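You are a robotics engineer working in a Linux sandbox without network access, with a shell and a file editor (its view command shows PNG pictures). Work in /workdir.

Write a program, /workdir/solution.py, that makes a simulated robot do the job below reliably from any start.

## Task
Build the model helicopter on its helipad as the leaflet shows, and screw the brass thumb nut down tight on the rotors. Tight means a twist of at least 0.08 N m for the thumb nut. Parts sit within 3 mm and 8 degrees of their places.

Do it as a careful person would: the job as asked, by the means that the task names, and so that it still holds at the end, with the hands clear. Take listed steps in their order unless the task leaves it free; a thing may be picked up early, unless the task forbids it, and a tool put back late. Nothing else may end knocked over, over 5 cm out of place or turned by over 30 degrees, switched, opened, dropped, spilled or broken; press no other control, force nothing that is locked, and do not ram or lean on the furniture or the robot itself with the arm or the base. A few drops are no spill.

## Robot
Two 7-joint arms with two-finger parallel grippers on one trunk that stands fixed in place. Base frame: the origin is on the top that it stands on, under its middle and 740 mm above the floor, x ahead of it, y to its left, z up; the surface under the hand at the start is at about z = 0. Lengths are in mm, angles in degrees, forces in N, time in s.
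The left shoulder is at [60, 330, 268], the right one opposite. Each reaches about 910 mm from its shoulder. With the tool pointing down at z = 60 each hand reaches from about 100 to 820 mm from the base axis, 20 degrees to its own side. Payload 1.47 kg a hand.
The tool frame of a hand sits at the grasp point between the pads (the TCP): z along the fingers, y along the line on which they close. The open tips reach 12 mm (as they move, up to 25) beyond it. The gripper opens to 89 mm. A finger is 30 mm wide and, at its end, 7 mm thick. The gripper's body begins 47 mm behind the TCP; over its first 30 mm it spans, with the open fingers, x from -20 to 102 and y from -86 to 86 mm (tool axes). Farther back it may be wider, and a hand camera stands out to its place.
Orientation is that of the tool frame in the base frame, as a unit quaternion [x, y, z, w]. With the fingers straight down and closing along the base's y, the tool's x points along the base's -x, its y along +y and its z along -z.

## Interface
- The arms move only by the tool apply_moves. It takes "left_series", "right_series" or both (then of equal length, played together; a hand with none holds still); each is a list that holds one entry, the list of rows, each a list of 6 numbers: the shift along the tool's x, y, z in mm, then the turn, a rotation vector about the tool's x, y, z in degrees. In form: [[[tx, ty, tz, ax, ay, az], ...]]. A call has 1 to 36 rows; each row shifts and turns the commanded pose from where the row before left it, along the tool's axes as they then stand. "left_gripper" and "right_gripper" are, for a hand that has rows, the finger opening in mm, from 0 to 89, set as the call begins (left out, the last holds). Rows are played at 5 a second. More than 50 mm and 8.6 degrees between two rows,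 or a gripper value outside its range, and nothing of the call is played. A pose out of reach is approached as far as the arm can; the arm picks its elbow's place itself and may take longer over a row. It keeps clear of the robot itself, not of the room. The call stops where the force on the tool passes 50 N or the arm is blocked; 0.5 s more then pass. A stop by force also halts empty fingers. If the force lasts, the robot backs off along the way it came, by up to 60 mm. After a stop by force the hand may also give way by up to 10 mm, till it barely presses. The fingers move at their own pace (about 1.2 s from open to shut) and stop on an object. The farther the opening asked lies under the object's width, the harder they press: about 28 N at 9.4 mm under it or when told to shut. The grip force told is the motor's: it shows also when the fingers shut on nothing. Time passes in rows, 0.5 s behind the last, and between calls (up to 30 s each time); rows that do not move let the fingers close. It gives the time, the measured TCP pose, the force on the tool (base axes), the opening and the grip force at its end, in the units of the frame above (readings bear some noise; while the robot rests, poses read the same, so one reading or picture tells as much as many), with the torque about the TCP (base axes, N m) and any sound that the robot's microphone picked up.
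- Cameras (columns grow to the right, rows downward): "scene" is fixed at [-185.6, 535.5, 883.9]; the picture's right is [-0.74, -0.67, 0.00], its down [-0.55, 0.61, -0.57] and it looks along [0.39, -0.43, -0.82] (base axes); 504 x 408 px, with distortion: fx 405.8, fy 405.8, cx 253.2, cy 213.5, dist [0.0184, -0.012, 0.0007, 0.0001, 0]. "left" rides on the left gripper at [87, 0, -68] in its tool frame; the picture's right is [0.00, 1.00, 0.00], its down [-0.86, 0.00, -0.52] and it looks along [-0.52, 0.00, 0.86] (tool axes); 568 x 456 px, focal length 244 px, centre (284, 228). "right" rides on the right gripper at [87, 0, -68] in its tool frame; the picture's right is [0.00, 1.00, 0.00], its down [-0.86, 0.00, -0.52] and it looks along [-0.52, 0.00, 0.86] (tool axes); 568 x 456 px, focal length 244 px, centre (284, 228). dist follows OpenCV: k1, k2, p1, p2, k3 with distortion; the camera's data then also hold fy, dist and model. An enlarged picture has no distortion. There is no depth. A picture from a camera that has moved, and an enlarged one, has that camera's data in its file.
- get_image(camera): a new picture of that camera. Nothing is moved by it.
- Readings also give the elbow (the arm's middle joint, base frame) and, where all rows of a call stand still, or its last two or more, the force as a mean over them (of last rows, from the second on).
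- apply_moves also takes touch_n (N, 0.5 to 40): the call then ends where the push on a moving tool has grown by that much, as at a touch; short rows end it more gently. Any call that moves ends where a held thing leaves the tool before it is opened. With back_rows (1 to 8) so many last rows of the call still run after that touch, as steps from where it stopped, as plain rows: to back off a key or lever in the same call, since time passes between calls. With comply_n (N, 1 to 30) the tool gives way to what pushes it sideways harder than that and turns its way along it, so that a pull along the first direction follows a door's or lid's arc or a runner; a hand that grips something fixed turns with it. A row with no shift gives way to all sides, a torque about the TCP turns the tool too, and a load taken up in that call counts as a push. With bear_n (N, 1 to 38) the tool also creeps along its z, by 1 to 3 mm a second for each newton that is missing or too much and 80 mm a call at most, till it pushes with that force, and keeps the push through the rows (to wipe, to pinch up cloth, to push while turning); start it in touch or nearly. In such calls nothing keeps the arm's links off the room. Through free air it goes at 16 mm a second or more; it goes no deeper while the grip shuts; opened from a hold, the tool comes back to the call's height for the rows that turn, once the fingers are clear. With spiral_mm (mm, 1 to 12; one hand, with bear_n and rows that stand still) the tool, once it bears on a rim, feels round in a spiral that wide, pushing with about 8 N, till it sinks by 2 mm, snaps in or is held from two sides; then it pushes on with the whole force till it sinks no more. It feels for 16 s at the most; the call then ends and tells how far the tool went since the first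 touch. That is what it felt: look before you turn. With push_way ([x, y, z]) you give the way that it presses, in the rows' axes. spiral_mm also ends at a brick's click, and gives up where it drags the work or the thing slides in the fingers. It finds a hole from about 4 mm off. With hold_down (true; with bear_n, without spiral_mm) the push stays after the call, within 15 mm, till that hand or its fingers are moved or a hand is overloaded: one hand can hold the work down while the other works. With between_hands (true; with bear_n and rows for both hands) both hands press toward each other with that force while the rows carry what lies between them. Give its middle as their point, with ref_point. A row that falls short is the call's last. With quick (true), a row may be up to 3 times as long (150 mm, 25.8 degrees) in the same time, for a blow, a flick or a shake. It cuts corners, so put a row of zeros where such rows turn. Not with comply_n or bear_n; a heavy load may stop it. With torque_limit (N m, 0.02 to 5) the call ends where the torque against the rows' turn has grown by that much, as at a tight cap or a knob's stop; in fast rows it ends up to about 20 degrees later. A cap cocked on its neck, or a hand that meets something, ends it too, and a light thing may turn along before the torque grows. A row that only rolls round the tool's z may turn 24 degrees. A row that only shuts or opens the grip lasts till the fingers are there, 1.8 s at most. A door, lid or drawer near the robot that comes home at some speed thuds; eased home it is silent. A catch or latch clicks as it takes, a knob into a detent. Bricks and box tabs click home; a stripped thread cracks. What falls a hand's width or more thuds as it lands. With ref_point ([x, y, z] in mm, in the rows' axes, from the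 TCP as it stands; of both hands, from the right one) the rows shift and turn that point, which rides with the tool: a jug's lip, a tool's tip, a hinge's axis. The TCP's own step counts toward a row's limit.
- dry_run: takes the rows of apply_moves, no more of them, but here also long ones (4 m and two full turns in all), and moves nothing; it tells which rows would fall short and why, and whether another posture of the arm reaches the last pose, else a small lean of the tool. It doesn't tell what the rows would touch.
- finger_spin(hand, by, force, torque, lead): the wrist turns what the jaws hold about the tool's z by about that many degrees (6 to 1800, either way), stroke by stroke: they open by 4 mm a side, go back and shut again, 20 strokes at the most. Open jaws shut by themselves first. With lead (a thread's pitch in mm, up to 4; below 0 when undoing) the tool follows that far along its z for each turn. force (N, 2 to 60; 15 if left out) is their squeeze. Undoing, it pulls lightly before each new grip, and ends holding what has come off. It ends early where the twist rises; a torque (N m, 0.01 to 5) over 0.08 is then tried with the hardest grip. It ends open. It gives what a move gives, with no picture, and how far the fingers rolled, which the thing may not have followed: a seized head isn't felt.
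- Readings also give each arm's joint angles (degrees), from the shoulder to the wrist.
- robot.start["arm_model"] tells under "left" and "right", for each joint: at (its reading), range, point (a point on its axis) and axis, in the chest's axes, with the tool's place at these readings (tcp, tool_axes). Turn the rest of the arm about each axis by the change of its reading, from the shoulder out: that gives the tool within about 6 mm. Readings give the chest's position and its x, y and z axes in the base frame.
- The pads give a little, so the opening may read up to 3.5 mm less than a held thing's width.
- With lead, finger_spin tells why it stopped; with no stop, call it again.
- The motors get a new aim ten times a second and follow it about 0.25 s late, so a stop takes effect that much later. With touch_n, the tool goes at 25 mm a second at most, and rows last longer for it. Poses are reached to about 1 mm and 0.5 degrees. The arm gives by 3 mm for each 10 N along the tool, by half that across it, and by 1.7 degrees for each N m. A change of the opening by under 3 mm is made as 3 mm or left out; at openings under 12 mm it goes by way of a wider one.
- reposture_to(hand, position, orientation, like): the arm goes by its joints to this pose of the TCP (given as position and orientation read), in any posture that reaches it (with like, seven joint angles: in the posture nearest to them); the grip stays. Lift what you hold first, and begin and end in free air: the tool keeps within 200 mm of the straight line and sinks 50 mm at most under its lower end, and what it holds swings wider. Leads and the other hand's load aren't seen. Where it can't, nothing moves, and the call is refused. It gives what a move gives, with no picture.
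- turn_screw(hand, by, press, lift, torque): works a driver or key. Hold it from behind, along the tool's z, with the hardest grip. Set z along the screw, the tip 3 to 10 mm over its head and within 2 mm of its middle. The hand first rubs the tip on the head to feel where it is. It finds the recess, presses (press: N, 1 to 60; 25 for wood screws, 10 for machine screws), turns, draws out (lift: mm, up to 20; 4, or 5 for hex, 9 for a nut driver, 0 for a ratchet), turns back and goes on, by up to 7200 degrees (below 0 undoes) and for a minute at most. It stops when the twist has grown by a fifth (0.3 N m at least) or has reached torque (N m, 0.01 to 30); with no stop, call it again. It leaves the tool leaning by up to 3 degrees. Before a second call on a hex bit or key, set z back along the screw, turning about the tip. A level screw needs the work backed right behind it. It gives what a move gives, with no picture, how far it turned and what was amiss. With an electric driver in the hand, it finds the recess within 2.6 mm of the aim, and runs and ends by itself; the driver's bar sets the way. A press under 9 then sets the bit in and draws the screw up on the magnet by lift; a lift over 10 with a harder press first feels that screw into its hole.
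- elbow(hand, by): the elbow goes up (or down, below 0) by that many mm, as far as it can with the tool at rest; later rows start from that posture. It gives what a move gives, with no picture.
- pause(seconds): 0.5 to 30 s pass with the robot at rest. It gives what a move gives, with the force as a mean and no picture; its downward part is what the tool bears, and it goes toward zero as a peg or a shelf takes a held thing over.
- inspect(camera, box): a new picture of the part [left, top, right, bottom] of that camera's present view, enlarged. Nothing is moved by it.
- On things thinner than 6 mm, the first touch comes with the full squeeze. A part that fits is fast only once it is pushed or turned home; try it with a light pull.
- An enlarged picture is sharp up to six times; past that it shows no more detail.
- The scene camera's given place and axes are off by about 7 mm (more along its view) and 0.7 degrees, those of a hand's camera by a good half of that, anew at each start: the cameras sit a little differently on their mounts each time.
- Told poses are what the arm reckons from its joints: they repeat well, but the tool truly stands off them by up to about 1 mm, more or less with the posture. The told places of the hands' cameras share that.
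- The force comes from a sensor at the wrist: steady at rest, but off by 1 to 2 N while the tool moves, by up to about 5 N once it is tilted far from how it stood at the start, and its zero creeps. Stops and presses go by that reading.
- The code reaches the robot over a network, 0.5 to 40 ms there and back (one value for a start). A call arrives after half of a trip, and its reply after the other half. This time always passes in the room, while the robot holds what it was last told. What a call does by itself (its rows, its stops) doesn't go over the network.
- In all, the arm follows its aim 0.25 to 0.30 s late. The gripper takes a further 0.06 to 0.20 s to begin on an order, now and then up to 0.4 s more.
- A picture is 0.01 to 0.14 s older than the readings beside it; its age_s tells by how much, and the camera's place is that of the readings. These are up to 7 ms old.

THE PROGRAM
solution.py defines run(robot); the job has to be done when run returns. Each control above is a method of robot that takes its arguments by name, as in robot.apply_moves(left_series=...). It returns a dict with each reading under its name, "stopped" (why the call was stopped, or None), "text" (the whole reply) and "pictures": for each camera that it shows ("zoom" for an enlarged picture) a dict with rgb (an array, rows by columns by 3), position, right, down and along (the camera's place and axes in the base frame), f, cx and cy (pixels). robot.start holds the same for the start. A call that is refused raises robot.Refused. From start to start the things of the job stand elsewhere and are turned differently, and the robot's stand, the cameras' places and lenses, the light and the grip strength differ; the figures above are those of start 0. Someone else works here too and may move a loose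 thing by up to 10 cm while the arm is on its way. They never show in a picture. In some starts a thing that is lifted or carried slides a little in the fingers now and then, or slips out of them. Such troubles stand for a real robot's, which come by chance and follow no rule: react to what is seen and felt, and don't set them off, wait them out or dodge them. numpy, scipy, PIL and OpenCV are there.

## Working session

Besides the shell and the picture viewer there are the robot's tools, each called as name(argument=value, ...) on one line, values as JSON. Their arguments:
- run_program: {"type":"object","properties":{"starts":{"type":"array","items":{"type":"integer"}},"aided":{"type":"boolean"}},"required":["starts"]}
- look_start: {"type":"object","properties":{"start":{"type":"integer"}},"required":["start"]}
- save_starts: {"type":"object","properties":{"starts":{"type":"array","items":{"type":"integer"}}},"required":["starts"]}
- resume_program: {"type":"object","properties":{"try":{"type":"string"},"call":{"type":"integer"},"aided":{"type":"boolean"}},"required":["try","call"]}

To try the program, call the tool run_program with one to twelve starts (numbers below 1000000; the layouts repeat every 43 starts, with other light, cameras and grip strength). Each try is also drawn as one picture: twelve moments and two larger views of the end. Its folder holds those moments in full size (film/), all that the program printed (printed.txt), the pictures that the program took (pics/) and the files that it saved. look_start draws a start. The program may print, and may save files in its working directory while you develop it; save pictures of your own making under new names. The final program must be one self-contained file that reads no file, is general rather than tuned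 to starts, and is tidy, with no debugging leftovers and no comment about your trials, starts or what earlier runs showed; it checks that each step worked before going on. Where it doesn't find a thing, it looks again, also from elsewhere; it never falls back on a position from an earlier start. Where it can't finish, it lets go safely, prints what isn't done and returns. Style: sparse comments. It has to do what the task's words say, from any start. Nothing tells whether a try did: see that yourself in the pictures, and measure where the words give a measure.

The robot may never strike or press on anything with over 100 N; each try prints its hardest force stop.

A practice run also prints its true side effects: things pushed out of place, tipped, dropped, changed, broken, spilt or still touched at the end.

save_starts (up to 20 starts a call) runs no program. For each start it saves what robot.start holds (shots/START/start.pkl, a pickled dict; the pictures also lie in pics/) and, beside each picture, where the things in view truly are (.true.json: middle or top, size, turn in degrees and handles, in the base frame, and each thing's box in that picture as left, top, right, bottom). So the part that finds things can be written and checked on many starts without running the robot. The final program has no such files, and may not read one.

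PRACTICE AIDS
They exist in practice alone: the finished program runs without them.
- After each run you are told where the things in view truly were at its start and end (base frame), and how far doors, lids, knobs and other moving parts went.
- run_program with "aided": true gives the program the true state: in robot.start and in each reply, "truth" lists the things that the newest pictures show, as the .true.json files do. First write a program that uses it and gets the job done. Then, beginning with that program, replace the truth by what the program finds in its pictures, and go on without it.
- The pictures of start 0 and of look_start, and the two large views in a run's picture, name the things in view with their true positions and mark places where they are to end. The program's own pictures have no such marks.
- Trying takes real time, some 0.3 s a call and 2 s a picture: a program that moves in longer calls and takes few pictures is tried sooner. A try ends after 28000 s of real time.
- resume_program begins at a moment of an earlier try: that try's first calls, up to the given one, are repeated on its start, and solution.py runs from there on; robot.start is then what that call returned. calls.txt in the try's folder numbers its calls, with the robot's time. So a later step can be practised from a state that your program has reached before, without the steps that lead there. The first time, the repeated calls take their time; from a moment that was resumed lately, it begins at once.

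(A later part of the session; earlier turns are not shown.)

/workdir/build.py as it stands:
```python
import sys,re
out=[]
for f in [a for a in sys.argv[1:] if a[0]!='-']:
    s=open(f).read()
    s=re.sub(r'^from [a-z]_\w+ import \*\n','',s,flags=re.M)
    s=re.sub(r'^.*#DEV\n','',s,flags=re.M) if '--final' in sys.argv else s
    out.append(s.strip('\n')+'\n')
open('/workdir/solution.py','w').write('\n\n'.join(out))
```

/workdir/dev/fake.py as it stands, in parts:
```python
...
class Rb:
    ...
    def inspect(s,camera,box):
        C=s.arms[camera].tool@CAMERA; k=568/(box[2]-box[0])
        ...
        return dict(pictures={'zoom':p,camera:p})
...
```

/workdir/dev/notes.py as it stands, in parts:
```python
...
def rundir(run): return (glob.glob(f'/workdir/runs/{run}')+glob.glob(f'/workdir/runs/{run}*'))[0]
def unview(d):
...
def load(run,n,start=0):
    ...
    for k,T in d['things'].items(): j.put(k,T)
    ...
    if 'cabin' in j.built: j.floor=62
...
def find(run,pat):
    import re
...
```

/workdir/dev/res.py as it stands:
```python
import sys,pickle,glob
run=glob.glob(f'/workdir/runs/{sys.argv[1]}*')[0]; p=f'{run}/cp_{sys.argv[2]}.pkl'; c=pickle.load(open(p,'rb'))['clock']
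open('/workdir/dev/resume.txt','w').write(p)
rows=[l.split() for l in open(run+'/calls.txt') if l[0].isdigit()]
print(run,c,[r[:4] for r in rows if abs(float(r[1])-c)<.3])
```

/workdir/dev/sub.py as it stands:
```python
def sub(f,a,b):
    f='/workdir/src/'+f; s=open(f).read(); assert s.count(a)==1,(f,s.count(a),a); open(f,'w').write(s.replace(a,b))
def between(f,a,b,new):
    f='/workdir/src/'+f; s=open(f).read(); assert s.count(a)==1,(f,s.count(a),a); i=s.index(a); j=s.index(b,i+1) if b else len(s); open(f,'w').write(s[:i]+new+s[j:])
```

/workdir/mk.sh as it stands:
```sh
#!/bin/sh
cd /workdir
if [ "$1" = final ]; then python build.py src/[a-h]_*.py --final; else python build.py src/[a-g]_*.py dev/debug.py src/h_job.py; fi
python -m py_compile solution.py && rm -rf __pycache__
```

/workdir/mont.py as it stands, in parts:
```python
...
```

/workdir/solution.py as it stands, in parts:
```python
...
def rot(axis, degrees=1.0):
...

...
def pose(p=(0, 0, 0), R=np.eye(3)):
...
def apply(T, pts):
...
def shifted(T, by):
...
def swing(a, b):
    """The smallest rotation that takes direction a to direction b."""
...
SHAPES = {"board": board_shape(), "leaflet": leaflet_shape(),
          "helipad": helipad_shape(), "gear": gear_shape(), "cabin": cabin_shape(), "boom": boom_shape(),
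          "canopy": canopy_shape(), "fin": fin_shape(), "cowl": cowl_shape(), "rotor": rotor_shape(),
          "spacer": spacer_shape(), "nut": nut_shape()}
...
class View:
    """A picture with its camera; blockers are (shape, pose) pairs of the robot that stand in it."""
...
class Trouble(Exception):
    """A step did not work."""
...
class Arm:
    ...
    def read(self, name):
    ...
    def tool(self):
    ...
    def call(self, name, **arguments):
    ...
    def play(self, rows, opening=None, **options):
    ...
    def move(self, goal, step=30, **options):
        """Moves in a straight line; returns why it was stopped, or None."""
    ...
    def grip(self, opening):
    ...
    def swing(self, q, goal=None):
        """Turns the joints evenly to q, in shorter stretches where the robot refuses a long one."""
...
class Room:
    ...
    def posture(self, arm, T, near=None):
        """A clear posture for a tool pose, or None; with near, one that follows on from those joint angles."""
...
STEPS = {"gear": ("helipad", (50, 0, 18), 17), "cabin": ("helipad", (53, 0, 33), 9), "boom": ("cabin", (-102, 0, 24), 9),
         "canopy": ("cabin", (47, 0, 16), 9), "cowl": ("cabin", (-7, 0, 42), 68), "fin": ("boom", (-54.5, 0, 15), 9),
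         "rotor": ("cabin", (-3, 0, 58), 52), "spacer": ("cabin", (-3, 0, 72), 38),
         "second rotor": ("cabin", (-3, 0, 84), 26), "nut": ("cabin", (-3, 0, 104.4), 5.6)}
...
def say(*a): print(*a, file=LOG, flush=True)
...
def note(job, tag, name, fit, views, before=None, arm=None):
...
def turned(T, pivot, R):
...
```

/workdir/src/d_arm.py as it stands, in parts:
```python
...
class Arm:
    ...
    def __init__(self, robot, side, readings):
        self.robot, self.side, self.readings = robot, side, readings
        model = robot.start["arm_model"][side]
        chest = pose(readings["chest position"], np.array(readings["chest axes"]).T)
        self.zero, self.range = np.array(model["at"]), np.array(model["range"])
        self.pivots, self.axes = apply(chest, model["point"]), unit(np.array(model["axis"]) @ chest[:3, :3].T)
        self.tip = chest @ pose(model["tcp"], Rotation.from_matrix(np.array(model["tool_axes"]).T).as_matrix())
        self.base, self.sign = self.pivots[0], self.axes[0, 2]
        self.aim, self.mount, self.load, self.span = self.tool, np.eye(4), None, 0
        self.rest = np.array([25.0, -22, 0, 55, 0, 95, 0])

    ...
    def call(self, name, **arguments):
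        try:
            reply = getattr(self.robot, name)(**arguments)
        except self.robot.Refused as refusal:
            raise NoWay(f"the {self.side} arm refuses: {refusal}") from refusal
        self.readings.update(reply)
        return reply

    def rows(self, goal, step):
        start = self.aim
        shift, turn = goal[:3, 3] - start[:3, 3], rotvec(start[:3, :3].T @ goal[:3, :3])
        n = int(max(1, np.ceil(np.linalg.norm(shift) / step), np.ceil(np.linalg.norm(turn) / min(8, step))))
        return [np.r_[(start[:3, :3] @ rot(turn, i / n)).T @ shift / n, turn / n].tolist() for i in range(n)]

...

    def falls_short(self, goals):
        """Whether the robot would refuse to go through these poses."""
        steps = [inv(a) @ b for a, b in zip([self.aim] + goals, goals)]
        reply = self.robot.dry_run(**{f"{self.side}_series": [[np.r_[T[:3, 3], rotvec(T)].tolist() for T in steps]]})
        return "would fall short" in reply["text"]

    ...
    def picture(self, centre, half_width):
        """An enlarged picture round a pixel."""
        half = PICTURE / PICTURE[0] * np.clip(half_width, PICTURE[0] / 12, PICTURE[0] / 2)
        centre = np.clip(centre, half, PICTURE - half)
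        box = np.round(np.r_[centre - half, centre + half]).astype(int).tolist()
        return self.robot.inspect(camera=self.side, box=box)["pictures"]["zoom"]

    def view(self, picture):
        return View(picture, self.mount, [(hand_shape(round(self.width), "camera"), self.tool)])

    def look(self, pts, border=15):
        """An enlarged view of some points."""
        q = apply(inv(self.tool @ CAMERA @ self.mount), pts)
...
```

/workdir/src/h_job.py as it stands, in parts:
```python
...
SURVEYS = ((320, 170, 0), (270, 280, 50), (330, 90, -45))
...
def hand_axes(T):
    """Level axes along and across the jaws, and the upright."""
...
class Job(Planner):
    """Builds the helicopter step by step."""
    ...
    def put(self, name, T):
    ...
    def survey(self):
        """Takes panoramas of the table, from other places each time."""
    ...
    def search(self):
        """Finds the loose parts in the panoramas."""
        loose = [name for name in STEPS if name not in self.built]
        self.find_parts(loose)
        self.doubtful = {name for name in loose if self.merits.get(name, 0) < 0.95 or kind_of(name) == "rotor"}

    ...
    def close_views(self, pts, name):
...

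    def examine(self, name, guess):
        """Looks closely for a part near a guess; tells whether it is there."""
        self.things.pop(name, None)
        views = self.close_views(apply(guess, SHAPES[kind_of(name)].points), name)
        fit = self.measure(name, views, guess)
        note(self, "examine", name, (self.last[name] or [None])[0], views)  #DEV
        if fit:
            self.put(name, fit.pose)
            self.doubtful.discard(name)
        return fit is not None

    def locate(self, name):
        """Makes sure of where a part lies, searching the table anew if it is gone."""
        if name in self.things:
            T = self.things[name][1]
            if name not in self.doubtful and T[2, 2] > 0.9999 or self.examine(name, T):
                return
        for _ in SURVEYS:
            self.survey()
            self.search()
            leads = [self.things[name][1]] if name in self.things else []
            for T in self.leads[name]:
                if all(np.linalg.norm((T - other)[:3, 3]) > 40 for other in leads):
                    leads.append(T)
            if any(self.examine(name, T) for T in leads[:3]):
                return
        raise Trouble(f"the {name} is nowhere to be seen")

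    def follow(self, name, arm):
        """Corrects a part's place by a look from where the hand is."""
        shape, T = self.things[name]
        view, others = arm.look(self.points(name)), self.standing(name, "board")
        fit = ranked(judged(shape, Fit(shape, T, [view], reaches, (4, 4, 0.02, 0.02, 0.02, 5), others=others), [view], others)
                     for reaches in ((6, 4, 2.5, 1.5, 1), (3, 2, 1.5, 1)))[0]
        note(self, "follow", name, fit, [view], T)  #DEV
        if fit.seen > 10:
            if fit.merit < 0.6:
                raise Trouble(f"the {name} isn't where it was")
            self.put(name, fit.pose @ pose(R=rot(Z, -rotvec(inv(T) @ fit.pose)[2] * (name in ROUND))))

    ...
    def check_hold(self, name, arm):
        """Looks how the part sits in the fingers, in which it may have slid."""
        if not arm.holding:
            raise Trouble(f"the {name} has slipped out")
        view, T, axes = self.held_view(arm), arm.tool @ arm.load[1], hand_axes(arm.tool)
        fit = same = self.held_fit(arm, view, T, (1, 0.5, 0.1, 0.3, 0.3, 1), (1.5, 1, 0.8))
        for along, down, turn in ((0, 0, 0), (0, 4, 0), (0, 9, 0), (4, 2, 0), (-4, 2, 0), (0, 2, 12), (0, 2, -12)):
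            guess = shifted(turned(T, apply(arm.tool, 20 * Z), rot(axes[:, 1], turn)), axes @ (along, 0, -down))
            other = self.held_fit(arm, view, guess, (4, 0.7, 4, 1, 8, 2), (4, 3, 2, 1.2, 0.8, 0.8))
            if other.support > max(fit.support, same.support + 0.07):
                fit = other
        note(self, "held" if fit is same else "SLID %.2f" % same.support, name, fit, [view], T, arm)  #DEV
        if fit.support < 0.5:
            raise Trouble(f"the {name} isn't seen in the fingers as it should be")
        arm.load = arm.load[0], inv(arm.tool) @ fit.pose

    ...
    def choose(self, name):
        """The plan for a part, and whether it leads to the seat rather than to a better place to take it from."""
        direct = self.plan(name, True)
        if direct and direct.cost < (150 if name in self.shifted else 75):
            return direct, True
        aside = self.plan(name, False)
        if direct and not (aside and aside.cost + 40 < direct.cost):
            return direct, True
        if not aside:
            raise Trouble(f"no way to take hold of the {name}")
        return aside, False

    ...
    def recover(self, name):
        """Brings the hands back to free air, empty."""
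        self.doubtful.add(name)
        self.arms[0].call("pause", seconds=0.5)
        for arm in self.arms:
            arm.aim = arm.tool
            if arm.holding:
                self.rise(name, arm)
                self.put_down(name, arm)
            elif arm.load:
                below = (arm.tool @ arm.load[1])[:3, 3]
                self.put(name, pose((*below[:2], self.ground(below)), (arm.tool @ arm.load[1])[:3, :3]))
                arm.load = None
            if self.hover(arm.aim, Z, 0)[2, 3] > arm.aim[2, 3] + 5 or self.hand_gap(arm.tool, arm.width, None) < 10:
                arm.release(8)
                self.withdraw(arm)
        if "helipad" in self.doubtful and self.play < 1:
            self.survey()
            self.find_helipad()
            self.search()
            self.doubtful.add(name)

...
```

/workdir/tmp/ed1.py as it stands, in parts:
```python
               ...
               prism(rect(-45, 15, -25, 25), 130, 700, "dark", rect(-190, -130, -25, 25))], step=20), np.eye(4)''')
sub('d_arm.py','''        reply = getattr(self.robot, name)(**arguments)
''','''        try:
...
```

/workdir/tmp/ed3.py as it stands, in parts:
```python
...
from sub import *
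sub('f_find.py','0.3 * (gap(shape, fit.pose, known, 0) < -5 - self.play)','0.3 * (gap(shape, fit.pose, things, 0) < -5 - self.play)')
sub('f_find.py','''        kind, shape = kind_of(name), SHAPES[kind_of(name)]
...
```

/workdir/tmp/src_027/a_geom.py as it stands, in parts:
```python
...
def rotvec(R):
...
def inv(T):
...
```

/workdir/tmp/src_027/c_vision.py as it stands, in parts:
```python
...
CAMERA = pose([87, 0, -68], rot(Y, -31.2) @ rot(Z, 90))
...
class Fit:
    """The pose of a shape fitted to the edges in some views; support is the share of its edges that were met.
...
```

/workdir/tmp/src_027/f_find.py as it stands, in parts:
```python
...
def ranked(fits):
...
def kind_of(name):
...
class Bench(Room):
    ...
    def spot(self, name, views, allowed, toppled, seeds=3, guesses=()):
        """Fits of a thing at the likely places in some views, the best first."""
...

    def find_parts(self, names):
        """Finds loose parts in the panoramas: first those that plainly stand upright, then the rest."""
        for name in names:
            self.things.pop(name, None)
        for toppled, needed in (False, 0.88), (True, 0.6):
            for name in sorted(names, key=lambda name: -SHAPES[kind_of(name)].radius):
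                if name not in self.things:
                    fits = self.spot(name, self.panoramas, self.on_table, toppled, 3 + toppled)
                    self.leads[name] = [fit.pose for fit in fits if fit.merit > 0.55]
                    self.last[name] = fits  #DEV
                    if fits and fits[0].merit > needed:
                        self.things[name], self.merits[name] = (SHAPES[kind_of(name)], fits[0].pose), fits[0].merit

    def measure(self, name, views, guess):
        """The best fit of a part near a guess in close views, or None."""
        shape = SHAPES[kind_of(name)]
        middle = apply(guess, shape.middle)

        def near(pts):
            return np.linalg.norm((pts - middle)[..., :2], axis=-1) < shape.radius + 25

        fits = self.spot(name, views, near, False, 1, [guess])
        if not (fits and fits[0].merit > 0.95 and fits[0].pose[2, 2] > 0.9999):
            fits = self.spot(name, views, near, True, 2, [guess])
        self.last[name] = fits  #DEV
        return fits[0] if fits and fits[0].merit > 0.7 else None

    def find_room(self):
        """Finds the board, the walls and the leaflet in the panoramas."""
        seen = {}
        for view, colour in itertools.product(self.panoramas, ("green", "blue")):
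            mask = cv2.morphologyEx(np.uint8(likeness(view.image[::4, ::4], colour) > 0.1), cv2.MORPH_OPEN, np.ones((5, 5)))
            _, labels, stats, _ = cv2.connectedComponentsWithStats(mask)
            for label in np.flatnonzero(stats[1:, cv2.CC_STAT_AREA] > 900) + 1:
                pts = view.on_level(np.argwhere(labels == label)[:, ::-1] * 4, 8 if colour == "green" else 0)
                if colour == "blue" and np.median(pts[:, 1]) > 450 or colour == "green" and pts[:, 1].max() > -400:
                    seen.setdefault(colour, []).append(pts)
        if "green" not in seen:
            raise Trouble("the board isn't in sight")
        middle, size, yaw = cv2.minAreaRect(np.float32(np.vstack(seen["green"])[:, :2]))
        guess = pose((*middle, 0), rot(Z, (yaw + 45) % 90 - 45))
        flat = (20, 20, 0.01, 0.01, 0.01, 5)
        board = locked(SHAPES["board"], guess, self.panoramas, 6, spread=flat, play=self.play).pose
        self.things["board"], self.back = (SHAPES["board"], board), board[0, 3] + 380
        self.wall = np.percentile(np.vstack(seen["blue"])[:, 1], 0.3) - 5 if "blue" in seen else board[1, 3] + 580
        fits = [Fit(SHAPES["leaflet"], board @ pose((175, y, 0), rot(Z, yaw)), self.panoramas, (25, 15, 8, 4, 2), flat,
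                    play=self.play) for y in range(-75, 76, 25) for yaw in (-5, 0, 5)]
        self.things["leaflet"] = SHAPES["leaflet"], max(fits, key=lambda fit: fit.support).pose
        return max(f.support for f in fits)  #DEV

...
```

View /workdir/tmp/a.png

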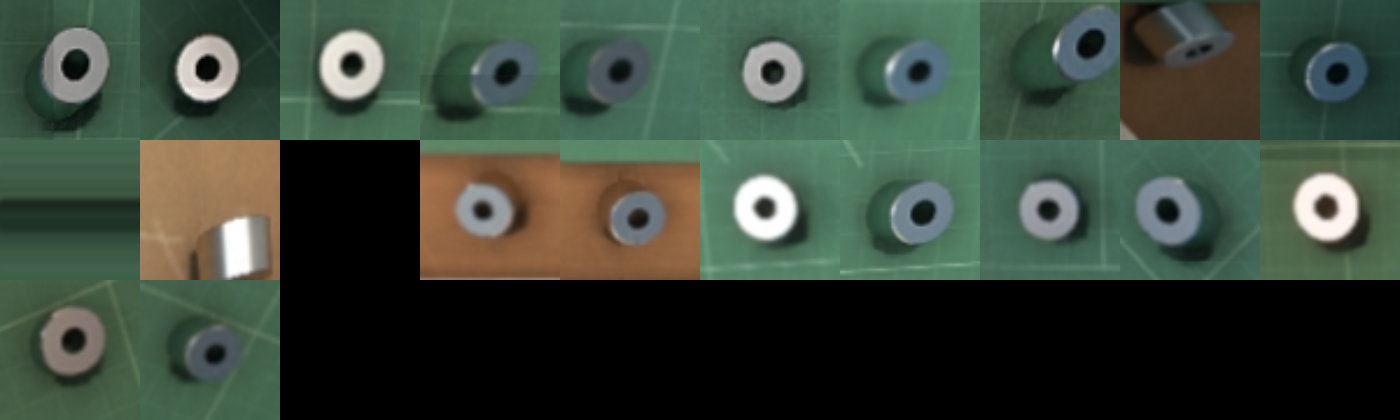

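```bash
cd /workdir && python - <<'E'
import sys; sys.path.insert(0,'dev')
from sub import *
between('h_job.py',"    def examine(self","    def follow(self",'''    def examine(self, name, guess):
        """The fits of a part near a guess, from close by."""
        self.things.pop(name, None)
        views = self.close_views(apply(guess, SHAPES[kind_of(name)].points), name)
        fits = self.measure(name, views, guess)
        note(self, "examine %.2f" % (fits[0].merit if fits else 0), name, (fits or [None])[0], views)  #DEV
        return fits

    def likely_places(self, name):
        """Where a part was last known to be, then where new surveys suggest it."""
        if name in self.things:
            yield self.things[name][1]
        for _ in SURVEYS:
            self.survey()
            self.search()
            note(self, "survey", name, (self.last[name] or [None])[0], self.panoramas)  #DEV
            leads = [self.things[name][1]] if name in self.things else []
            for T in self.leads[name]:
                if all(np.linalg.norm((T - other)[:3, 3]) > 40 for other in leads):
                    leads.append(T)
            yield from leads[:3]

    def locate(self, name):
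        """Makes sure of where a part lies."""
        if name in self.things and name not in self.doubtful and self.things[name][1][2, 2] > 0.9999:
            return
        fits = []
        for guess in self.likely_places(name):
            with contextlib.suppress(Trouble):
                fits = ranked(fits + self.examine(name, guess))
            if fits and fits[0].merit > 0.9:
                break
        if not fits or fits[0].merit < 0.7:
            raise Trouble(f"the {name} is nowhere to be seen")
        self.put(name, fits[0].pose)
        self.doubtful.discard(name)

''')
sub('h_job.py','''        if not aside:
            raise''','''        if not aside:
            del self.things[name]
            raise''')
between('f_find.py',"    def measure(self","    def find_room(self",'''    def measure(self, name, views, guess):
        """Fits of a part near a guess in close views, the best first."""
        shape = SHAPES[kind_of(name)]
        middle = apply(guess, shape.middle)

        def near(pts):
            return np.linalg.norm((pts - middle)[..., :2], axis=-1) < shape.radius + 25

        fits = self.spot(name, views, near, False, 1, [guess])
        if fits and fits[0].merit > 0.95 and fits[0].pose[2, 2] > 0.9999:
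            return fits
        return self.spot(name, views, near, True, 2, [guess])

''')
sub('f_find.py',"def find_parts(self, names):","def find_parts(self, names, seeds=3):")
sub('f_find.py',"toppled, 3 + toppled)","toppled, seeds + toppled)")
sub('h_job.py',"self.find_parts(loose)","self.find_parts(loose, min(2 + self.surveys, 8))")
E
./mk.sh; cat >> solution.py <<'E'

def lower(self, name, arm, goal):
    seat, depth = self.seat(name), STEPS[name][2]
    def height(): return (arm.tool - goal)[:3, 3] @ seat[:3, 2]
    way = (arm.tool[:3, :3].T @ -seat[:3, 2]).tolist()
    for i, (a, b) in enumerate([(1, 0), (-1, 0), (0, 1), (0, -1), (.8, .8), (-.8, -.8), (.8, -.8), (-.8, .8)] * 2):
        arm.move(shifted(goal, seat[:3, 2] * (depth + 4)), 5)
        arm.move(shifted(goal, seat[:3, 2] * (depth - 7)), 3, touch_n=6)
        if height() > depth - 2.5: say("no entry"); continue
        T = shifted(goal, hand_axes(goal) @ (a, b, 0))
        arm.move(shifted(T, seat[:3, 2] * (depth - 7)), 3)
        arm.move(shifted(T, seat[:3, 2] * 25), 3, touch_n=5)
        h0, t0 = height(), arm.readings["clock"]
        if h0 < 28: say(i, "passed"); continue
        if i < 8:
            r = arm.play([[0.0] * 6] * 3, bear_n=6, spiral_mm=2, push_way=way)
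        else:
            u = np.arange(31) / 30; pts = np.c_[np.cos(u * 6 * np.pi), np.sin(u * 6 * np.pi), 0 * u] * (u * 1.8)[:, None] - np.outer(u > 0, (a, b, 0))
            pts = np.vstack([pts, pts[1]]) @ hand_axes(goal).T @ arm.tool[:3, :3]
            r = arm.play(np.c_[np.diff(pts, axis=0), np.zeros((31, 3))].tolist(), bear_n=4, push_way=way)
        arm.aim = arm.tool
        say(i, "%.1f > %.1f" % (h0, height()), "t %.1f" % (r["clock"] - t0), (arm.tool - goal)[:2, 3], arm.read("ft_force"), r["stopped"], "|", r["text"][:260] if i in (0, 1, 2, 8) else "")
    arm.move(shifted(goal, seat[:3, 2] * (depth + 4)), 5)
    self.check_hold(name, arm)
    raise SystemExit
Job.lower = lower
E
python dev/res.py 030_start8 fin
```

```text
/workdir/runs/030_start8 443.2 [['327', '443.2', 's', 'reposture_to'], ['328', '443.2', 's', 'inspect']]
```

```bash
cd /workdir && python - <<'E'
import pickle
p='/workdir/runs/030_start8/cp_fin.pkl'; print(pickle.load(open(p,'rb')).keys())
E
sed -i 's/    raise SystemExit/    raise KeyError("done")/' solution.py
```

```text
dict_keys(['things', 'mounts', 'clock', 'built', 'doubtful', 'surveys', 'wall', 'back', 'floor', 'play', 'leads', 'merits', 'anchor'])
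```

resume_program(try="030_start8", call=328, aided=true)

```text
start 8: the program crashed; ended at 593 s after 84 calls; force stops 0; side effects: rotor is still touched; picture: runs/031_start8/film.png
truly, at the start (base frame, mm): helipad middle [223.0, -38.0, 37.0], turned -91.0 degrees; landing gear middle [149.0, 245.0, 15.0], turned 159.0 degrees; cabin middle [274.0, 264.0, 63.0], turned -91.0 degrees; canopy middle [188.0, -431.0, 18.0], turned 5.0 degrees; tail boom middle [395.0, 242.0, 21.0], turned 169.0 degrees; tail fin middle [298.0, -446.0, 17.0], turned -99.0 degrees; engine cowl middle [282.0, -280.0, 16.0], turned 64.0 degrees; rotor middle [399.0, -31.0, 15.0], turned 88.0 degrees; rotor middle [354.0, -279.0, 15.0], turned -91.0 degrees; rotor spacer middle [405.0, 118.0, 14.0], turned 32.0 degrees; thumb nut middle [391.0, -317.0, 15.0], turned 5.0 degrees; helicopter leaflet middle [555.0, -28.0, 133.0], turned -91.0 degrees; helicopter project board middle [291.0, -38.0, 6.0], turned -91.0 degrees
truly, at the end (base frame, mm): helipad middle [223.0, -38.0, 37.0], turned -91.0 degrees; landing gear middle [223.0, -88.0, 34.0], turned -91.0 degrees; cabin middle [222.0, -90.0, 96.0], turned -91.0 degrees; canopy middle [222.0, -137.0, 70.0], turned -91.0 degrees; tail boom middle [223.0, 11.0, 77.0], turned -91.0 degrees; tail fin middle [224.0, 65.0, 97.0], turned -91.0 degrees; engine cowl middle [222.0, -84.0, 91.0], turned -91.0 degrees; rotor middle [223.0, -89.0, 162.0], turned 94.0 degrees; rotor middle [354.0, -279.0, 15.0], turned -91.0 degrees; rotor spacer middle [405.0, 118.0, 14.0], turned 32.0 degrees; thumb nut middle [391.0, -317.0, 15.0], turned 5.0 degrees; helicopter project board middle [291.0, -38.0,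 6.0], turned -91.0 degrees; helicopter leaflet middle [555.0, -28.0, 133.0], turned -91.0 degrees
Traceback (most recent call last):
  File "solution.py", line 2042, in run
    job.build()
    ~~~~~~~~~^^
  File "solution.py", line 2021, in build
    if restore(self): return self.go_on()  #DEV
                             ~~~~~~~~~~^^
  File "solution.py", line 2027, in go_on
    self.persist(self.add, name, 20)
    ~~~~~~~~~~~~^^^^^^^^^^^^^^^^^^^^
  File "solution.py", line 2000, in persist
    if step(name):
       ~~~~^^^^^^
  File "solution.py", line 1866, in add
    self.mount(name, plan.arm, plan.goal)
    ~~~~~~~~~~^^^^^^^^^^^^^^^^^^^^^^^^^^^
  File "solution.py", line 1781, in mount
    elif self.lower(name, arm, shifted(goal(), probe + error / 2)):
         ~~~~~~~~~~^^^^^^^^^^^^^^^^^^^^^^^^^^^^^^^^^^^^^^^^^^^^^^^
  File "solution.py", line 2073, in lower
    raise KeyError("done")
KeyError: 'done'
```

```bash
cd /workdir && cut -c1-400 runs/031_start8/log.txt | tail -20
```

```text
no entry
no entry
no entry
no entry
8 38.0 > -0.1 t 6.8 [0. 1.] [0.3 1.7 5.2] None | clock: 534.1
left_position: [221.6, -85.2, 125.4]
left_orientation: [-0.701, 0.713, -0.003, 0.001]
left_ft_force: [0.3, 1.7, 5.2]
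left_ft_torque: [0.02, -0.03, -0.01]
left_gripper_width: 22.0
left_finger_force: 27.7
left_joint angles: [60.3, 3.5, 8.5, 131.2, -
9 38.9 > 19.8 t 6.8 [-0.8  0.3] [ 0.   0.6 -0.1] None | 
no entry
11 38.3 > 23.8 t 6.8 [-0.8  0.9] [ 0.1  0.6 -0.1] None | 
no entry
13 38.4 > 38.1 t 6.8 [0.6 0.6] [0.2 1.2 3.9] None | 
no entry
15 38.5 > 35.1 t 6.8 [-1.1  1. ] [-0.1  0.5  0. ] None | 
#9 held rotor s0.93 c0.42 n202 d[-0.9  0.2 -0. ] r[-0.1  0.1  4.3]
```

```bash
cd /workdir && cut -c1-400 runs/031_start8/log.txt | head -32
```

```text
#1 examine 1.06 rotor s0.84 c0.58 n823 [0.81, 0.86] at [397.8 -31.5  15. ] tilt 0
== rotor seat l c8/2 w22+16 lean 0>0 s0 d6.0 at [397.8 -31.5   8. ] 444.3
#2 follow rotor s0.86 c0.65 n324 d[ 0.2  0.8 -0. ] r[-0.   0.  -0.5]
#3 follow rotor s0.84 c0.56 n306 d[ 0.1  0.  -0. ] r[-0.  0.  0.]
grip rotor [-0.4  0.5 -0.1] 22.0 22
#4 gripped rotor s0.86 c0.42 n175 d[ 0.1  0.6 -0.1] r[-0.  -0.9 -0.2]
#5 held rotor s0.92 c0.45 n176 d[-0.3  0.1 -0. ] r[0.  0.3 0.3]
#6 pad  s0.81 c0.00 n546 d[ 0.2  1.7 -1.3] r[ 0.2 -0.2 -0.5]
#7 held rotor s0.93 c0.41 n177 d[ 1.  -0.4  0. ] r[-0.   0.2 -0.2]
#8 pad  s0.80 c0.00 n1076 [0.81, 0.79] d[0.1 0.2 0.1] r[-0.   0.1 -0.1]
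 try 0 [-0. -0.  0.] None
0 passed
no entry
2 38.3 > 0.3 t 16.8 [-0.3  0.5] [-0.4  0.4  1.3] stopped in row 3 (left hand): it sank and bears again, or is held from two sides; the commanded pose is now the measured one | clock: 497.8
left_position: [221.3, -85.7, 125.8]
left_orientation: [-0.702, 0.713, -0.004, 0.0]
left_ft_force: [-0.4, 0.4, 1.3]
left_mean force: [-0.05, 1.24, 5.02]
left_ft_torque: [-0.05, -0.05, 0.0]
left_gripper_width: 22.0
left_finger_force: 27.5
left_join
3 38.7 > 0.0 t 7.6 [1.1 1.2] [-0.2  0.6  1. ] stopped in row 3 (left hand): it sank and bears again, or is held from two sides; the commanded pose is now the measured one | 
no entry
no entry
no entry
no entry
8 38.0 > -0.1 t 6.8 [0. 1.] [0.3 1.7 5.2] None | clock: 534.1
left_position: [221.6, -85.2, 125.4]
left_orientation: [-0.701, 0.713, -0.003, 0.001]
left_ft_force: [0.3, 1.7, 5.2]
left_ft_torque: [0.02, -0.03, -0.01]
```

```bash
cd /workdir && cat > tmp/st1.py <<'E'
import sys; sys.path.insert(0,'/workdir/dev')
from notes import *
for run in ('031_start8','030_start9'):
  for n in find(run,' (gripped|held) ')[:14]:
    d=pickle.load(open(rundir(run)+f'/n/{n:03d}.pkl','rb')); C=inv(d['tool'])@d['views'][0]['told']
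    print(n,d['tag'],d['name'],C[:3,3],rotvec(C@inv(CAMERA)),'tcp',(C@inv(CAMERA))[:3,3],'held',apply(inv(d['views'][0]['told']@inv(CAMERA))@d['pose'],[0,0,0]),apply(inv(d['tool'])@d['pose'],[0,0,0]))
E
python tmp/st1.py
```

```text
4 gripped rotor [ 85.76   0.6  -67.56] [-0.05  0.16  0.01] tcp [-1.05  0.65  0.68] held [ 1.23 -0.08 26.52] [ 0.26  0.59 27.19]
5 held rotor [ 85.96   0.53 -67.43] [-0.04  0.11 -0.07] tcp [-0.91  0.69  0.73] held [ 1.49 -0.05 26.49] [ 0.62  0.66 27.21]
7 held rotor [ 85.59   0.24 -68.  ] [-0.14  0.11  0.07] tcp [-1.28  0.31  0.17] held [ 0.88 -0.09 27.02] [-0.34  0.29 27.19]
9 held rotor [ 86.09   0.26 -67.54] [-0.13  0.06 -0.03] tcp [-0.84  0.45  0.55] held [ 1.46 -0.04 26.67] [ 0.64  0.47 27.22]
3 gripped gear [ 86.32   0.7  -68.13] [0.07 0.03 0.06] tcp [-0.65  0.53 -0.09] held [ 0.97  0.16 28.91] [ 0.34  0.66 28.82]
4 held gear [ 87.26   0.07 -68.  ] [-0.07 -0.07 -0.02] tcp [ 0.18  0.19 -0.1 ] held [ 1.14  0.24 28.87] [ 1.29  0.47 28.76]
6 held gear [ 87.13   0.3  -68.46] [-0.02 -0.01 -0.01] tcp [ 0.12  0.35 -0.47] held [ 0.77  0.1  29.2 ] [ 0.89  0.47 28.73]
8 held gear [ 87.29   0.23 -68.03] [-0.02 -0.   -0.03] tcp [ 0.29  0.3  -0.04] held [ 1.13  0.28 28.77] [ 1.42  0.59 28.73]
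14 gripped cabin [ 87.07   0.12 -68.37] [ 0.02 -0.   -0.05] tcp [ 0.06  0.17 -0.37] held [-17.77   0.39  48.07] [-17.7    0.55  47.7 ]
15 held cabin [ 86.26   0.51 -68.16] [ 0.08  0.07 -0.1 ] tcp [-0.65  0.57 -0.05] held [-17.45   0.49  47.93] [-18.03   1.02  47.91]
17 held cabin [ 86.26   0.3  -68.11] [ 0.01  0.04 -0.06] tcp [-0.69  0.38 -0.05] held [-17.63   0.49  47.99] [-18.29   0.87  47.96]
23 gripped boom [ 87.46   0.27 -67.72] [ 0.    0.09 -0.05] tcp [0.56 0.35 0.41] held [44.6  0.1 25.4] [45.2   0.4  25.75]
24 held boom [ 85.78   0.07 -67.7 ] [ 0.04 -0.01 -0.03] tcp [-1.24  0.06  0.28] held [44.49  0.19 25.54] [43.24  0.22 25.84]
32 gripped canopy [ 87.59   0.29 -67.56] [-0.08 -0.03  0.04] tcp [0.56 0.32 0.41] held [-0.32 -0.02 25.26] [ 0.24  0.34 25.66]
33 held canopy [ 87.47  -0.21 -67.64] [-0.04  0.1  -0.12] tcp [0.59 0.01 0.51] held [-0.13  0.05 25.16] [ 0.51  0.08 25.68]
35 held canopy [ 87.49  -0.17 -67.63] [-0.08  0.05 -0.04] tcp [ 0.55 -0.02  0.44] held [-0.05  0.1  25.18] [ 0.52  0.12 25.62]
41 gripped cowl [ 86.96  -0.47 -68.  ] [-0.05 -0.   -0.06] tcp [-0.04 -0.31 -0.01] held [ 0.45  0.22 28.18] [ 0.41 -0.07 28.17]
42 held cowl [ 86.8   -0.55 -68.54] [-0.04  0.13 -0.05] tcp [-0.04 -0.43 -0.34] held [ 0.04  0.29 28.48] [ 0.07 -0.12 28.14]
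```

```bash
cd /workdir && ./mk.sh; cat >> solution.py <<'E'

def run(robot):
    job = Job(robot); arm = job.arms[0]
    def show(tag):
        T0 = arm.tool; out = []
        for wait in (0, 0.5, 1.0):
            if wait: arm.call("pause", seconds=wait)
            T1 = arm.tool
            r = robot.inspect(camera="left", box=[200, 200, 300, 280]); v = View(r["pictures"]["zoom"])
            out.append(f"read {(inv(arm.aim) @ T1)[:3,3]} cam {(inv(arm.aim) @ v.told @ inv(CAMERA))[:3,3]}")
        say(tag, " | ".join(out), [k for k in r if k.startswith("left")] if tag == 0 else "")
    np.set_printoptions(precision=2)
    T = arm.tool
    for i, (d, yaw) in enumerate([((0, 0, -30), 0), ((40, 0, -30), 0), ((40, -60, -30), 30), ((40, -60, -60), 30), ((-60, -100, -60), 90), ((-60, -100, -90), 90), ((-60, -100, -80), 90), ((-62, -100, -80), 90)]):
        arm.move(shifted(turned(T, T[:3, 3], rot(Z, yaw)), d), 10, touch_n=5); show(i)
    G = shifted(T, (-60, -100, -60)); arm.swing(job.posture(arm, G), G); show("swing")
    arm.grip(40); show("grip")
E
```

```text
(no output)
```

run_program(starts=[8], aided=true)

```text
start 8: the program ran to its end; ended at 48 s after 60 calls; force stops 0; side effects: none; picture: runs/032_start8/film.png
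truly, at the start (base frame, mm): helipad middle [223.0, -38.0, 37.0], turned -91.0 degrees; landing gear middle [149.0, 245.0, 15.0], turned 159.0 degrees; cabin middle [274.0, 264.0, 63.0], turned -91.0 degrees; canopy middle [188.0, -431.0, 18.0], turned 5.0 degrees; tail boom middle [395.0, 242.0, 21.0], turned 169.0 degrees; tail fin middle [298.0, -446.0, 17.0], turned -99.0 degrees; engine cowl middle [282.0, -280.0, 16.0], turned 64.0 degrees; rotor middle [399.0, -31.0, 15.0], turned 88.0 degrees; rotor middle [354.0, -279.0, 15.0], turned -91.0 degrees; rotor spacer middle [405.0, 118.0, 14.0], turned 32.0 degrees; thumb nut middle [391.0, -317.0, 15.0], turned 5.0 degrees; helicopter leaflet middle [555.0, -28.0, 133.0], turned -91.0 degrees; helicopter project board middle [291.0, -38.0, 6.0], turned -91.0 degrees
truly, at the end (base frame, mm): helipad middle [223.0, -38.0, 37.0], turned -91.0 degrees; landing gear middle [149.0, 245.0, 15.0], turned 159.0 degrees; cabin middle [274.0, 264.0, 63.0], turned -91.0 degrees; canopy middle [188.0, -431.0, 18.0], turned 5.0 degrees; tail boom middle [395.0, 242.0, 21.0], turned 169.0 degrees; tail fin middle [298.0, -446.0, 17.0], turned -99.0 degrees; engine cowl middle [282.0, -280.0, 16.0], turned 64.0 degrees; rotor middle [399.0, -31.0, 15.0], turned 88.0 degrees; rotor middle [354.0, -279.0, 15.0], turned -91.0 degrees; rotor spacer middle [405.0, 118.0, 14.0], turned 32.0 degrees; thumb nut middle [391.0, -317.0, 15.0], turned 5.0 degrees; helicopter project board middle [291.0, -38.0, 6.0], turned -91.0 degrees; helicopter leaflet middle [555.0, -28.0, 133.0], turned -91.0 degrees
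```

```bash
cd /workdir && cat runs/032_start8/log.txt
```

```text
0 read [-0.1  0.1  0.2] cam [0.39 0.85 0.45] | read [-0.  -0.2 -0. ] cam [0.52 0.66 0.26] | read [-0.  -0.2 -0. ] cam [0.52 0.66 0.26] []
1 read [-0.3  0.3  0.4] cam [-0.22  1.    0.73] | read [0.  0.2 0.4] cam [0.05 0.96 0.69] | read [0.  0.2 0.4] cam [0.05 0.96 0.69] 
2 read [ 0.57 -0.59  0.2 ] cam [0.04 0.21 0.61] | read [ 0.15 -0.26  0.2 ] cam [-0.28  0.53  0.63] | read [ 0.15 -0.26  0.2 ] cam [-0.28  0.53  0.63] 
3 read [ 0.21 -0.57  0.3 ] cam [-0.2   0.04  0.93] | read [ 0.25 -0.43 -0.1 ] cam [-0.23  0.25  0.61] | read [ 0.25 -0.43 -0.  ] cam [-0.23  0.25  0.72] 
4 read [ 0.2  0.6 -0.3] cam [-0.93  1.21  0.15] | read [ 0.1  0.4 -0.2] cam [-1.04  0.92  0.25] | read [ 0.1  0.4 -0.2] cam [-1.04  0.92  0.25] 
5 read [0.  0.4 0.5] cam [-0.99  0.94  0.88] | read [0.  0.3 0. ] cam [-1.04  0.83  0.54] | read [0.  0.3 0.1] cam [-1.04  0.83  0.54] 
6 read [-0.2  0.4 -0.4] cam [-1.5   0.89 -0.21] | read [-0.2  0.5  0. ] cam [-1.56  1.02  0.22] | read [-0.2  0.5  0. ] cam [-1.55  1.01  0.13] 
7 read [-0.1 -0.2 -0. ] cam [-1.23  0.18  0.25] | read [-0.1 -0.3 -0. ] cam [-1.23  0.    0.26] | read [-0.1 -0.3 -0. ] cam [-1.23  0.    0.26] 
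swing read [ 0.1 -0.2  0.2] cam [0.34 0.13 0.32] | read [-0.  -0.1  0.1] cam [0.24 0.2  0.33] | read [-0.  -0.1  0.1] cam [0.24 0.21 0.33] 
grip read [-0.  -0.1  0.2] cam [0.24 0.2  0.43] | read [-0.  -0.1  0.2] cam [0.24 0.2  0.43] | read [-0.  -0.1  0.2] cam [0.24 0.2  0.43] 
```

```bash
cd /workdir && cat > tmp/st2.py <<'E'
import sys; sys.path.insert(0,'/workdir/dev')
from notes import *
import os,h_job
allp,alld=[],[]
for D in sorted(glob.glob('/workdir/runs/027*')+glob.glob('/workdir/runs/030*')):
    run=os.path.basename(D); P={0:[],1:[]}
    cp=pickle.load(open(D+'/cp_helipad.pkl','rb')); A=cp['anchor']
    for n in find(run,' pad '):
        d=pickle.load(open(D+f'/n/{n:03d}.pkl','rb')); v=unview(d['views'][-1]); R=v.blockers[0][1]; C=v.told@inv(CAMERA)
        side=int(np.abs(inv(v.told)@v.camera-cp['mounts'][0]).max()>1e-3)
        others=[(SHAPES[kind_of(k)],T) for k,T in d['things'].items() if k not in('helipad','board')]
        f=Fit(SHAPES['helipad'],d['pose'],[v],(2.5,1.5,1,.8),(5,5,5,.1,.1,3),others=others,pivot=np.array([50,0,18.]))
        if f.support>.7 and f.seen>150: P[side].append(np.r_[apply(f.pose,[50,0,18])-apply(A,[50,0,18]),(C-R)[:3,3]])
    for s in P:
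        a=np.array(P[s])
        if len(a)>3: allp.append(a-a.mean(0)); alld.append(a); print(run,s,len(a),'mean',a.mean(0),'sd',a.std(0))
a=np.vstack(allp); b=np.vstack(alld)
for k in (-1,-.5,0,.5,1,1.5): print(k,(a[:,:3]-k*a[:,3:]).std(0),np.sqrt(((b[:,:3]-k*b[:,3:])**2).mean(0)))
E
python tmp/st2.py
```

```text
027_start0 1 4 mean [ 0.95  0.23 -0.37 -0.43 -0.83  0.2 ] sd [0.32 0.24 0.27 0.16 0.12 0.06]
027_start10 0 29 mean [ 0.82 -0.2  -0.6  -0.87 -0.85 -0.46] sd [0.35 0.84 0.45 0.34 0.41 0.34]
027_start10 1 9 mean [ 0.89 -0.85 -0.31 -0.   -1.18  0.44] sd [0.27 0.48 0.32 0.32 0.32 0.36]
027_start11 0 15 mean [ 0.18 -0.23  0.24  1.16  0.19 -0.36] sd [0.28 0.29 0.34 0.24 0.39 0.26]
027_start11 1 10 mean [-0.73  0.02 -0.22  0.15  0.64  0.29] sd [0.88 0.37 0.52 0.39 0.24 0.17]
027_start2 0 16 mean [ 0.24  0.01  0.06  1.01  0.4  -0.36] sd [0.35 0.31 0.21 0.25 0.3  0.14]
027_start2 1 14 mean [-0.84 -0.61 -0.06  0.13  0.77  0.08] sd [0.25 0.34 0.23 0.23 0.21 0.23]
027_start3 0 20 mean [-0.44 -1.14 -0.46 -0.77  1.23 -0.33] sd [0.7  0.35 0.43 0.3  0.18 0.18]
027_start3 1 14 mean [-0.16 -2.48 -1.23 -0.62 -0.07  0.27] sd [0.26 0.27 0.47 0.29 0.29 0.19]
027_start4 0 20 mean [ 0.06 -0.45  0.27 -1.05  0.33 -0.38] sd [0.21 0.32 0.31 0.28 0.35 0.18]
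027_start4 1 11 mean [ 0.13 -2.38  0.13 -0.77 -0.58  0.39] sd [0.35 0.38 0.51 0.15 0.33 0.2 ]
027_start5 0 17 mean [ 0.22 -0.61 -0.02 -0.14 -1.25 -0.38] sd [0.19 0.55 0.28 0.21 0.33 0.32]
027_start5 1 16 mean [ 0.81  0.49  0.29  0.63 -0.63  0.2 ] sd [0.26 0.33 0.3  0.23 0.29 0.19]
027_start6 0 15 mean [ 0.65 -0.03 -0.31 -0.75 -0.3  -0.52] sd [0.63 1.09 0.45 0.29 0.38 0.3 ]
027_start6 1 42 mean [ 1.81  0.5   1.15  0.07 -0.38 -0.24] sd [0.3  0.52 0.18 0.18 0.18 0.19]
027_start7 0 13 mean [ 0.1   0.36 -0.34 -0.35  1.1  -0.35] sd [0.84 0.31 0.25 0.26 0.36 0.22]
027_start7 1 20 mean [-0.86 -0.7   0.64 -0.86 -0.06  0.18] sd [0.46 0.42 0.3  0.25 0.27 0.31]
027_start8 0 18 mean [ 0.82  0.49 -0.54 -0.38  0.96 -0.62] sd [0.48 0.44 0.37 0.35 0.39 0.41]
027_start8 1 14 mean [ 0.47 -0.9   1.31 -0.65 -0.2   0.2 ] sd [0.23 0.34 0.31 0.2  0.43 0.25]
027_start9 0 14 mean [ 0.18  0.5  -0.44 -0.23 -0.78 -0.33] sd [0.39 0.44 0.35 0.22 0.38 0.25]
027_start9 1 16 mean [ 1.18  0.29 -0.15  0.5  -0.22  0.14] sd [0.46 0.27 0.55 0.26 0.31 0.26]
030_start10 0 23 mean [ 0.41  0.33 -0.43 -0.93 -0.77 -0.4 ] sd [0.27 0.92 0.49 0.33 0.4  0.35]
030_start10 1 12 mean [ 0.95 -0.54  0.69  0.   -1.26  0.41] sd [0.22 0.25 0.37 0.31 0.29 0.25]
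030_start6 0 18 mean [ 0.3   0.14 -0.4  -0.83 -0.18 -0.31] sd [0.5  0.78 0.52 0.28 0.35 0.19]
030_start6 1 15 mean [ 1.03 -0.01 -0.25 -0.07 -0.54 -0.26] sd [0.22 0.49 0.25 0.16 0.22 0.15]
030_start8 0 25 mean [ 0.31  0.56 -0.25 -0.42  1.02 -0.46] sd [0.37 0.45 0.42 0.22 0.23 0.19]
030_start8 1 17 mean [ 0.43 -1.    1.26 -0.68 -0.14  0.24] sd [0.21 0.24 0.3  0.24 0.4  0.2 ]
030_start9 0 17 mean [ 0.22  0.29 -0.49 -0.12 -0.93 -0.48] sd [0.41 0.41 0.45 0.19 0.41 0.23]
030_start9 1 24 mean [ 0.84  0.05 -1.15  0.42 -0.27  0.19] sd [0.39 0.31 0.51 0.2  0.31 0.2 ]
-1 [0.56 0.76 0.5 ] [1.15 1.31 0.96]
-0.5 [0.47 0.63 0.43] [0.97 1.05 0.84]
0 [0.41 0.51 0.38] [0.89 0.91 0.77]
0.5 [0.37 0.43 0.38] [0.94 0.91 0.75]
1 [0.38 0.4  0.41] [1.1  1.07 0.79]
1.5 [0.44 0.43 0.47] [1.33 1.33 0.89]
```

```bash
cd /workdir && cat > tmp/st3.py <<'E'
import sys; sys.path.insert(0,'/workdir/dev')
from notes import *
import os,json
rows=[]
for D in sorted(glob.glob('/workdir/runs/027*')+glob.glob('/workdir/runs/030*')):
    run=os.path.basename(D); st=int(run.split('start')[1]); P={0:[],1:[]}
    cp=pickle.load(open(D+'/cp_helipad.pkl','rb'))
    t=[t for t in fake.Rb(st).start['truth'] if t['name']=='helipad'][0]
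    for n in find(run,' pad ')[:16]:
        d=pickle.load(open(D+f'/n/{n:03d}.pkl','rb')); v=unview(d['views'][-1]); R=v.blockers[0][1]; C=v.told@inv(CAMERA)
        side=int(np.abs(inv(v.told)@v.camera-cp['mounts'][0]).max()>1e-3)
        others=[(SHAPES[kind_of(k)],T) for k,T in d['things'].items() if k not in('helipad','board')]
        f=Fit(SHAPES['helipad'],d['pose'],[v],(2.5,1.5,1,.8),(5,5,5,.1,.1,3),others=others,pivot=np.array([50,0,18.]))
        if f.support>.7 and f.seen>150: P[side].append(np.r_[apply(f.pose,SHAPES['helipad'].middle)-t['centre'],(C-R)[:3,3]])
    for s in P:
        if len(P[s])>1: rows.append(np.mean(P[s],0)); print(run,s,rows[-1])
b=np.array(rows)
for k in (-1,-.5,0,.5,1,1.5,2,2.5): print(k,(b[:,:3]-k*b[:,3:]).mean(0),(b[:,:3]-k*b[:,3:]).std(0))
E
python tmp/st3.py
```

```text
027_start0 1 [ 0.11 -1.2  -0.66 -0.43 -0.83  0.2 ]
027_start10 0 [-0.43 -1.07 -1.22 -0.85 -0.74 -0.51]
027_start10 1 [-0.7  -1.33 -1.11 -0.4  -0.81  0.52]
027_start11 0 [ 1.03  0.03  0.01  1.08  0.32 -0.38]
027_start11 1 [-0.22  0.04 -0.58 -0.17  0.71  0.41]
027_start2 0 [ 0.6   1.15 -0.61  1.03  0.38 -0.34]
027_start2 1 [-0.69  0.47 -0.59  0.17  0.7  -0.07]
027_start3 0 [-0.97  0.28  1.78 -0.72  1.2  -0.38]
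027_start3 1 [-0.2  -0.71  0.75 -0.44 -0.27  0.36]
027_start4 0 [-1.13  0.93 -0.42 -1.15  0.4  -0.47]
027_start4 1 [-0.83 -1.21 -0.73 -0.8  -0.37  0.49]
027_start5 0 [ 0.27 -0.84 -0.55 -0.09 -1.1  -0.36]
027_start5 1 [ 0.91 -0.01 -0.16  0.68 -0.62  0.23]
027_start6 0 [-0.45  0.39 -1.05 -0.71 -0.26 -0.47]
027_start6 1 [ 0.17  0.21  0.78 -0.14 -0.62 -0.46]
027_start7 0 [ 0.74  1.58 -1.35 -0.17  1.44 -0.42]
027_start7 1 [-0.83  0.32 -0.39 -0.82 -0.05  0.11]
027_start8 0 [-0.25  1.29 -1.8  -0.38  0.84 -0.56]
027_start8 1 [-0.95 -0.41  0.19 -0.7  -0.58  0.32]
027_start9 0 [-0.94 -0.03 -0.25 -0.16 -0.48 -0.46]
027_start9 1 [ 0.35 -0.66  0.14  0.61 -0.36  0.15]
030_start10 0 [-0.66 -1.05 -1.58 -0.97 -0.75 -0.36]
030_start10 1 [-0.54 -1.6  -0.85 -0.2  -0.9   0.13]
030_start6 0 [-0.47  0.09 -0.2  -0.82 -0.35 -0.36]
030_start6 1 [-0.    0.17 -0.2   0.03 -0.5  -0.28]
030_start8 0 [-0.97  1.71 -1.34 -0.49  1.08 -0.39]
030_start8 1 [-0.94  0.07  0.3  -0.57 -0.44  0.37]
030_start9 0 [-0.8  -0.34  0.68 -0.04 -1.03 -0.43]
030_start9 1 [-0.08 -0.75 -0.09  0.35 -0.29  0.19]
-1 [-0.56 -0.23 -0.49] [1.1  1.47 0.89]
-0.5 [-0.43 -0.16 -0.44] [0.84 1.16 0.82]
0 [-0.31 -0.09 -0.38] [0.61 0.86 0.78]
0.5 [-0.18 -0.01 -0.33] [0.43 0.63 0.77]
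1 [-0.05  0.06 -0.27] [0.41 0.54 0.81]
1.5 [ 0.07  0.14 -0.22] [0.56 0.65 0.88]
2 [ 0.2   0.21 -0.16] [0.78 0.9  0.98]
2.5 [ 0.32  0.28 -0.1 ] [1.04 1.19 1.11]
```

```bash
cd /workdir && python - <<'E'
import sys; sys.path.insert(0,'dev')
from sub import *
sub('d_arm.py',"""        self.readings.update(reply)
        return reply
""","""        self.readings.update(reply)
        self.still = name == "pause"
        return reply

    def settle(self):
        if not self.still:
            self.call("pause", seconds=0.5)
""")
sub('d_arm.py',"self.rest = np.array([25.0, -22, 0, 55, 0, 95, 0])","self.rest, self.still = np.array([25.0, -22, 0, 55, 0, 95, 0]), False")
sub('d_arm.py',"""    def view(self, picture):
        return View(picture, self.mount,""","""    def view(self, picture):
        \"\"\"The camera is placed by the tool's reading, so that both agree in every posture.\"\"\"
        axes = np.c_[picture["right"], picture["down"], picture["along"]]
        picture = dict(picture, position=self.tool[:3, 3] + axes @ CAMERA[:3, :3].T @ CAMERA[:3, 3])
        return View(picture, self.mount,""")
sub('d_arm.py',"""        box = np.round(np.r_[centre - half, centre + half]).astype(int).tolist()
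""","""        box = np.round(np.r_[centre - half, centre + half]).astype(int).tolist()
        self.settle()
""")
sub('d_arm.py',"""    def falls_short(self""","""    def feel(self, way):
        \"\"\"Bears lightly along a way and circles till what it holds slides on.\"\"\"
        self.play([[0.0] * 6] * 3, bear_n=6, spiral_mm=2, push_way=(way @ self.tool[:3, :3]).tolist())
        self.aim = self.tool

    def falls_short(self""")
sub('h_job.py',"""            if not arm.holding:
                raise Trouble(f"the {name} has slipped out")
            if height() < 1.8:""","""            if arm.holding and 12 < height() < depth - 2.5:  # caught on the mast's shoulder
                arm.feel(-seat[:3, 2])
                say("  feel %.1f" % height(), (arm.tool - goal)[:2, 3].round(1), arm.readings["stopped"])  #DEV
            if not arm.holding:
                raise Trouble(f"the {name} has slipped out")
            if height() < 1.8:""")
sub('h_job.py','self.arms[0].call("pause", seconds=0.5)','self.arms[0].call("pause", seconds=0.5)')
s=open('dev/fake.py').read()+"\n    def pause(s,seconds): return dict(s.rd)\n"; open('dev/fake.py','w').write(s)
E
grep -n "arm.tool @ arm.load\[1\]" src/h_job.py | head -20; ./mk.sh
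```

```text
214:        fit = self.held_fit(arm, self.held_view(arm), arm.tool @ arm.load[1], (2, 0.7, 0.25, 1, 0.7, 4), (4, 3, 2, 1.2, 0.8))
215:        note(self, "gripped", name, fit, [fit.edges[0].view], arm.tool @ arm.load[1], arm)  #DEV
242:        view, T, axes = self.held_view(arm), arm.tool @ arm.load[1], hand_axes(arm.tool)
258:            view.blockers.append((arm.load[0], arm.tool @ arm.load[1]))
364:        self.put(name, arm.tool @ arm.load[1])
537:                below = (arm.tool @ arm.load[1])[:3, 3]
538:                self.put(name, pose((*below[:2], self.ground(below)), (arm.tool @ arm.load[1])[:3, :3]))
```

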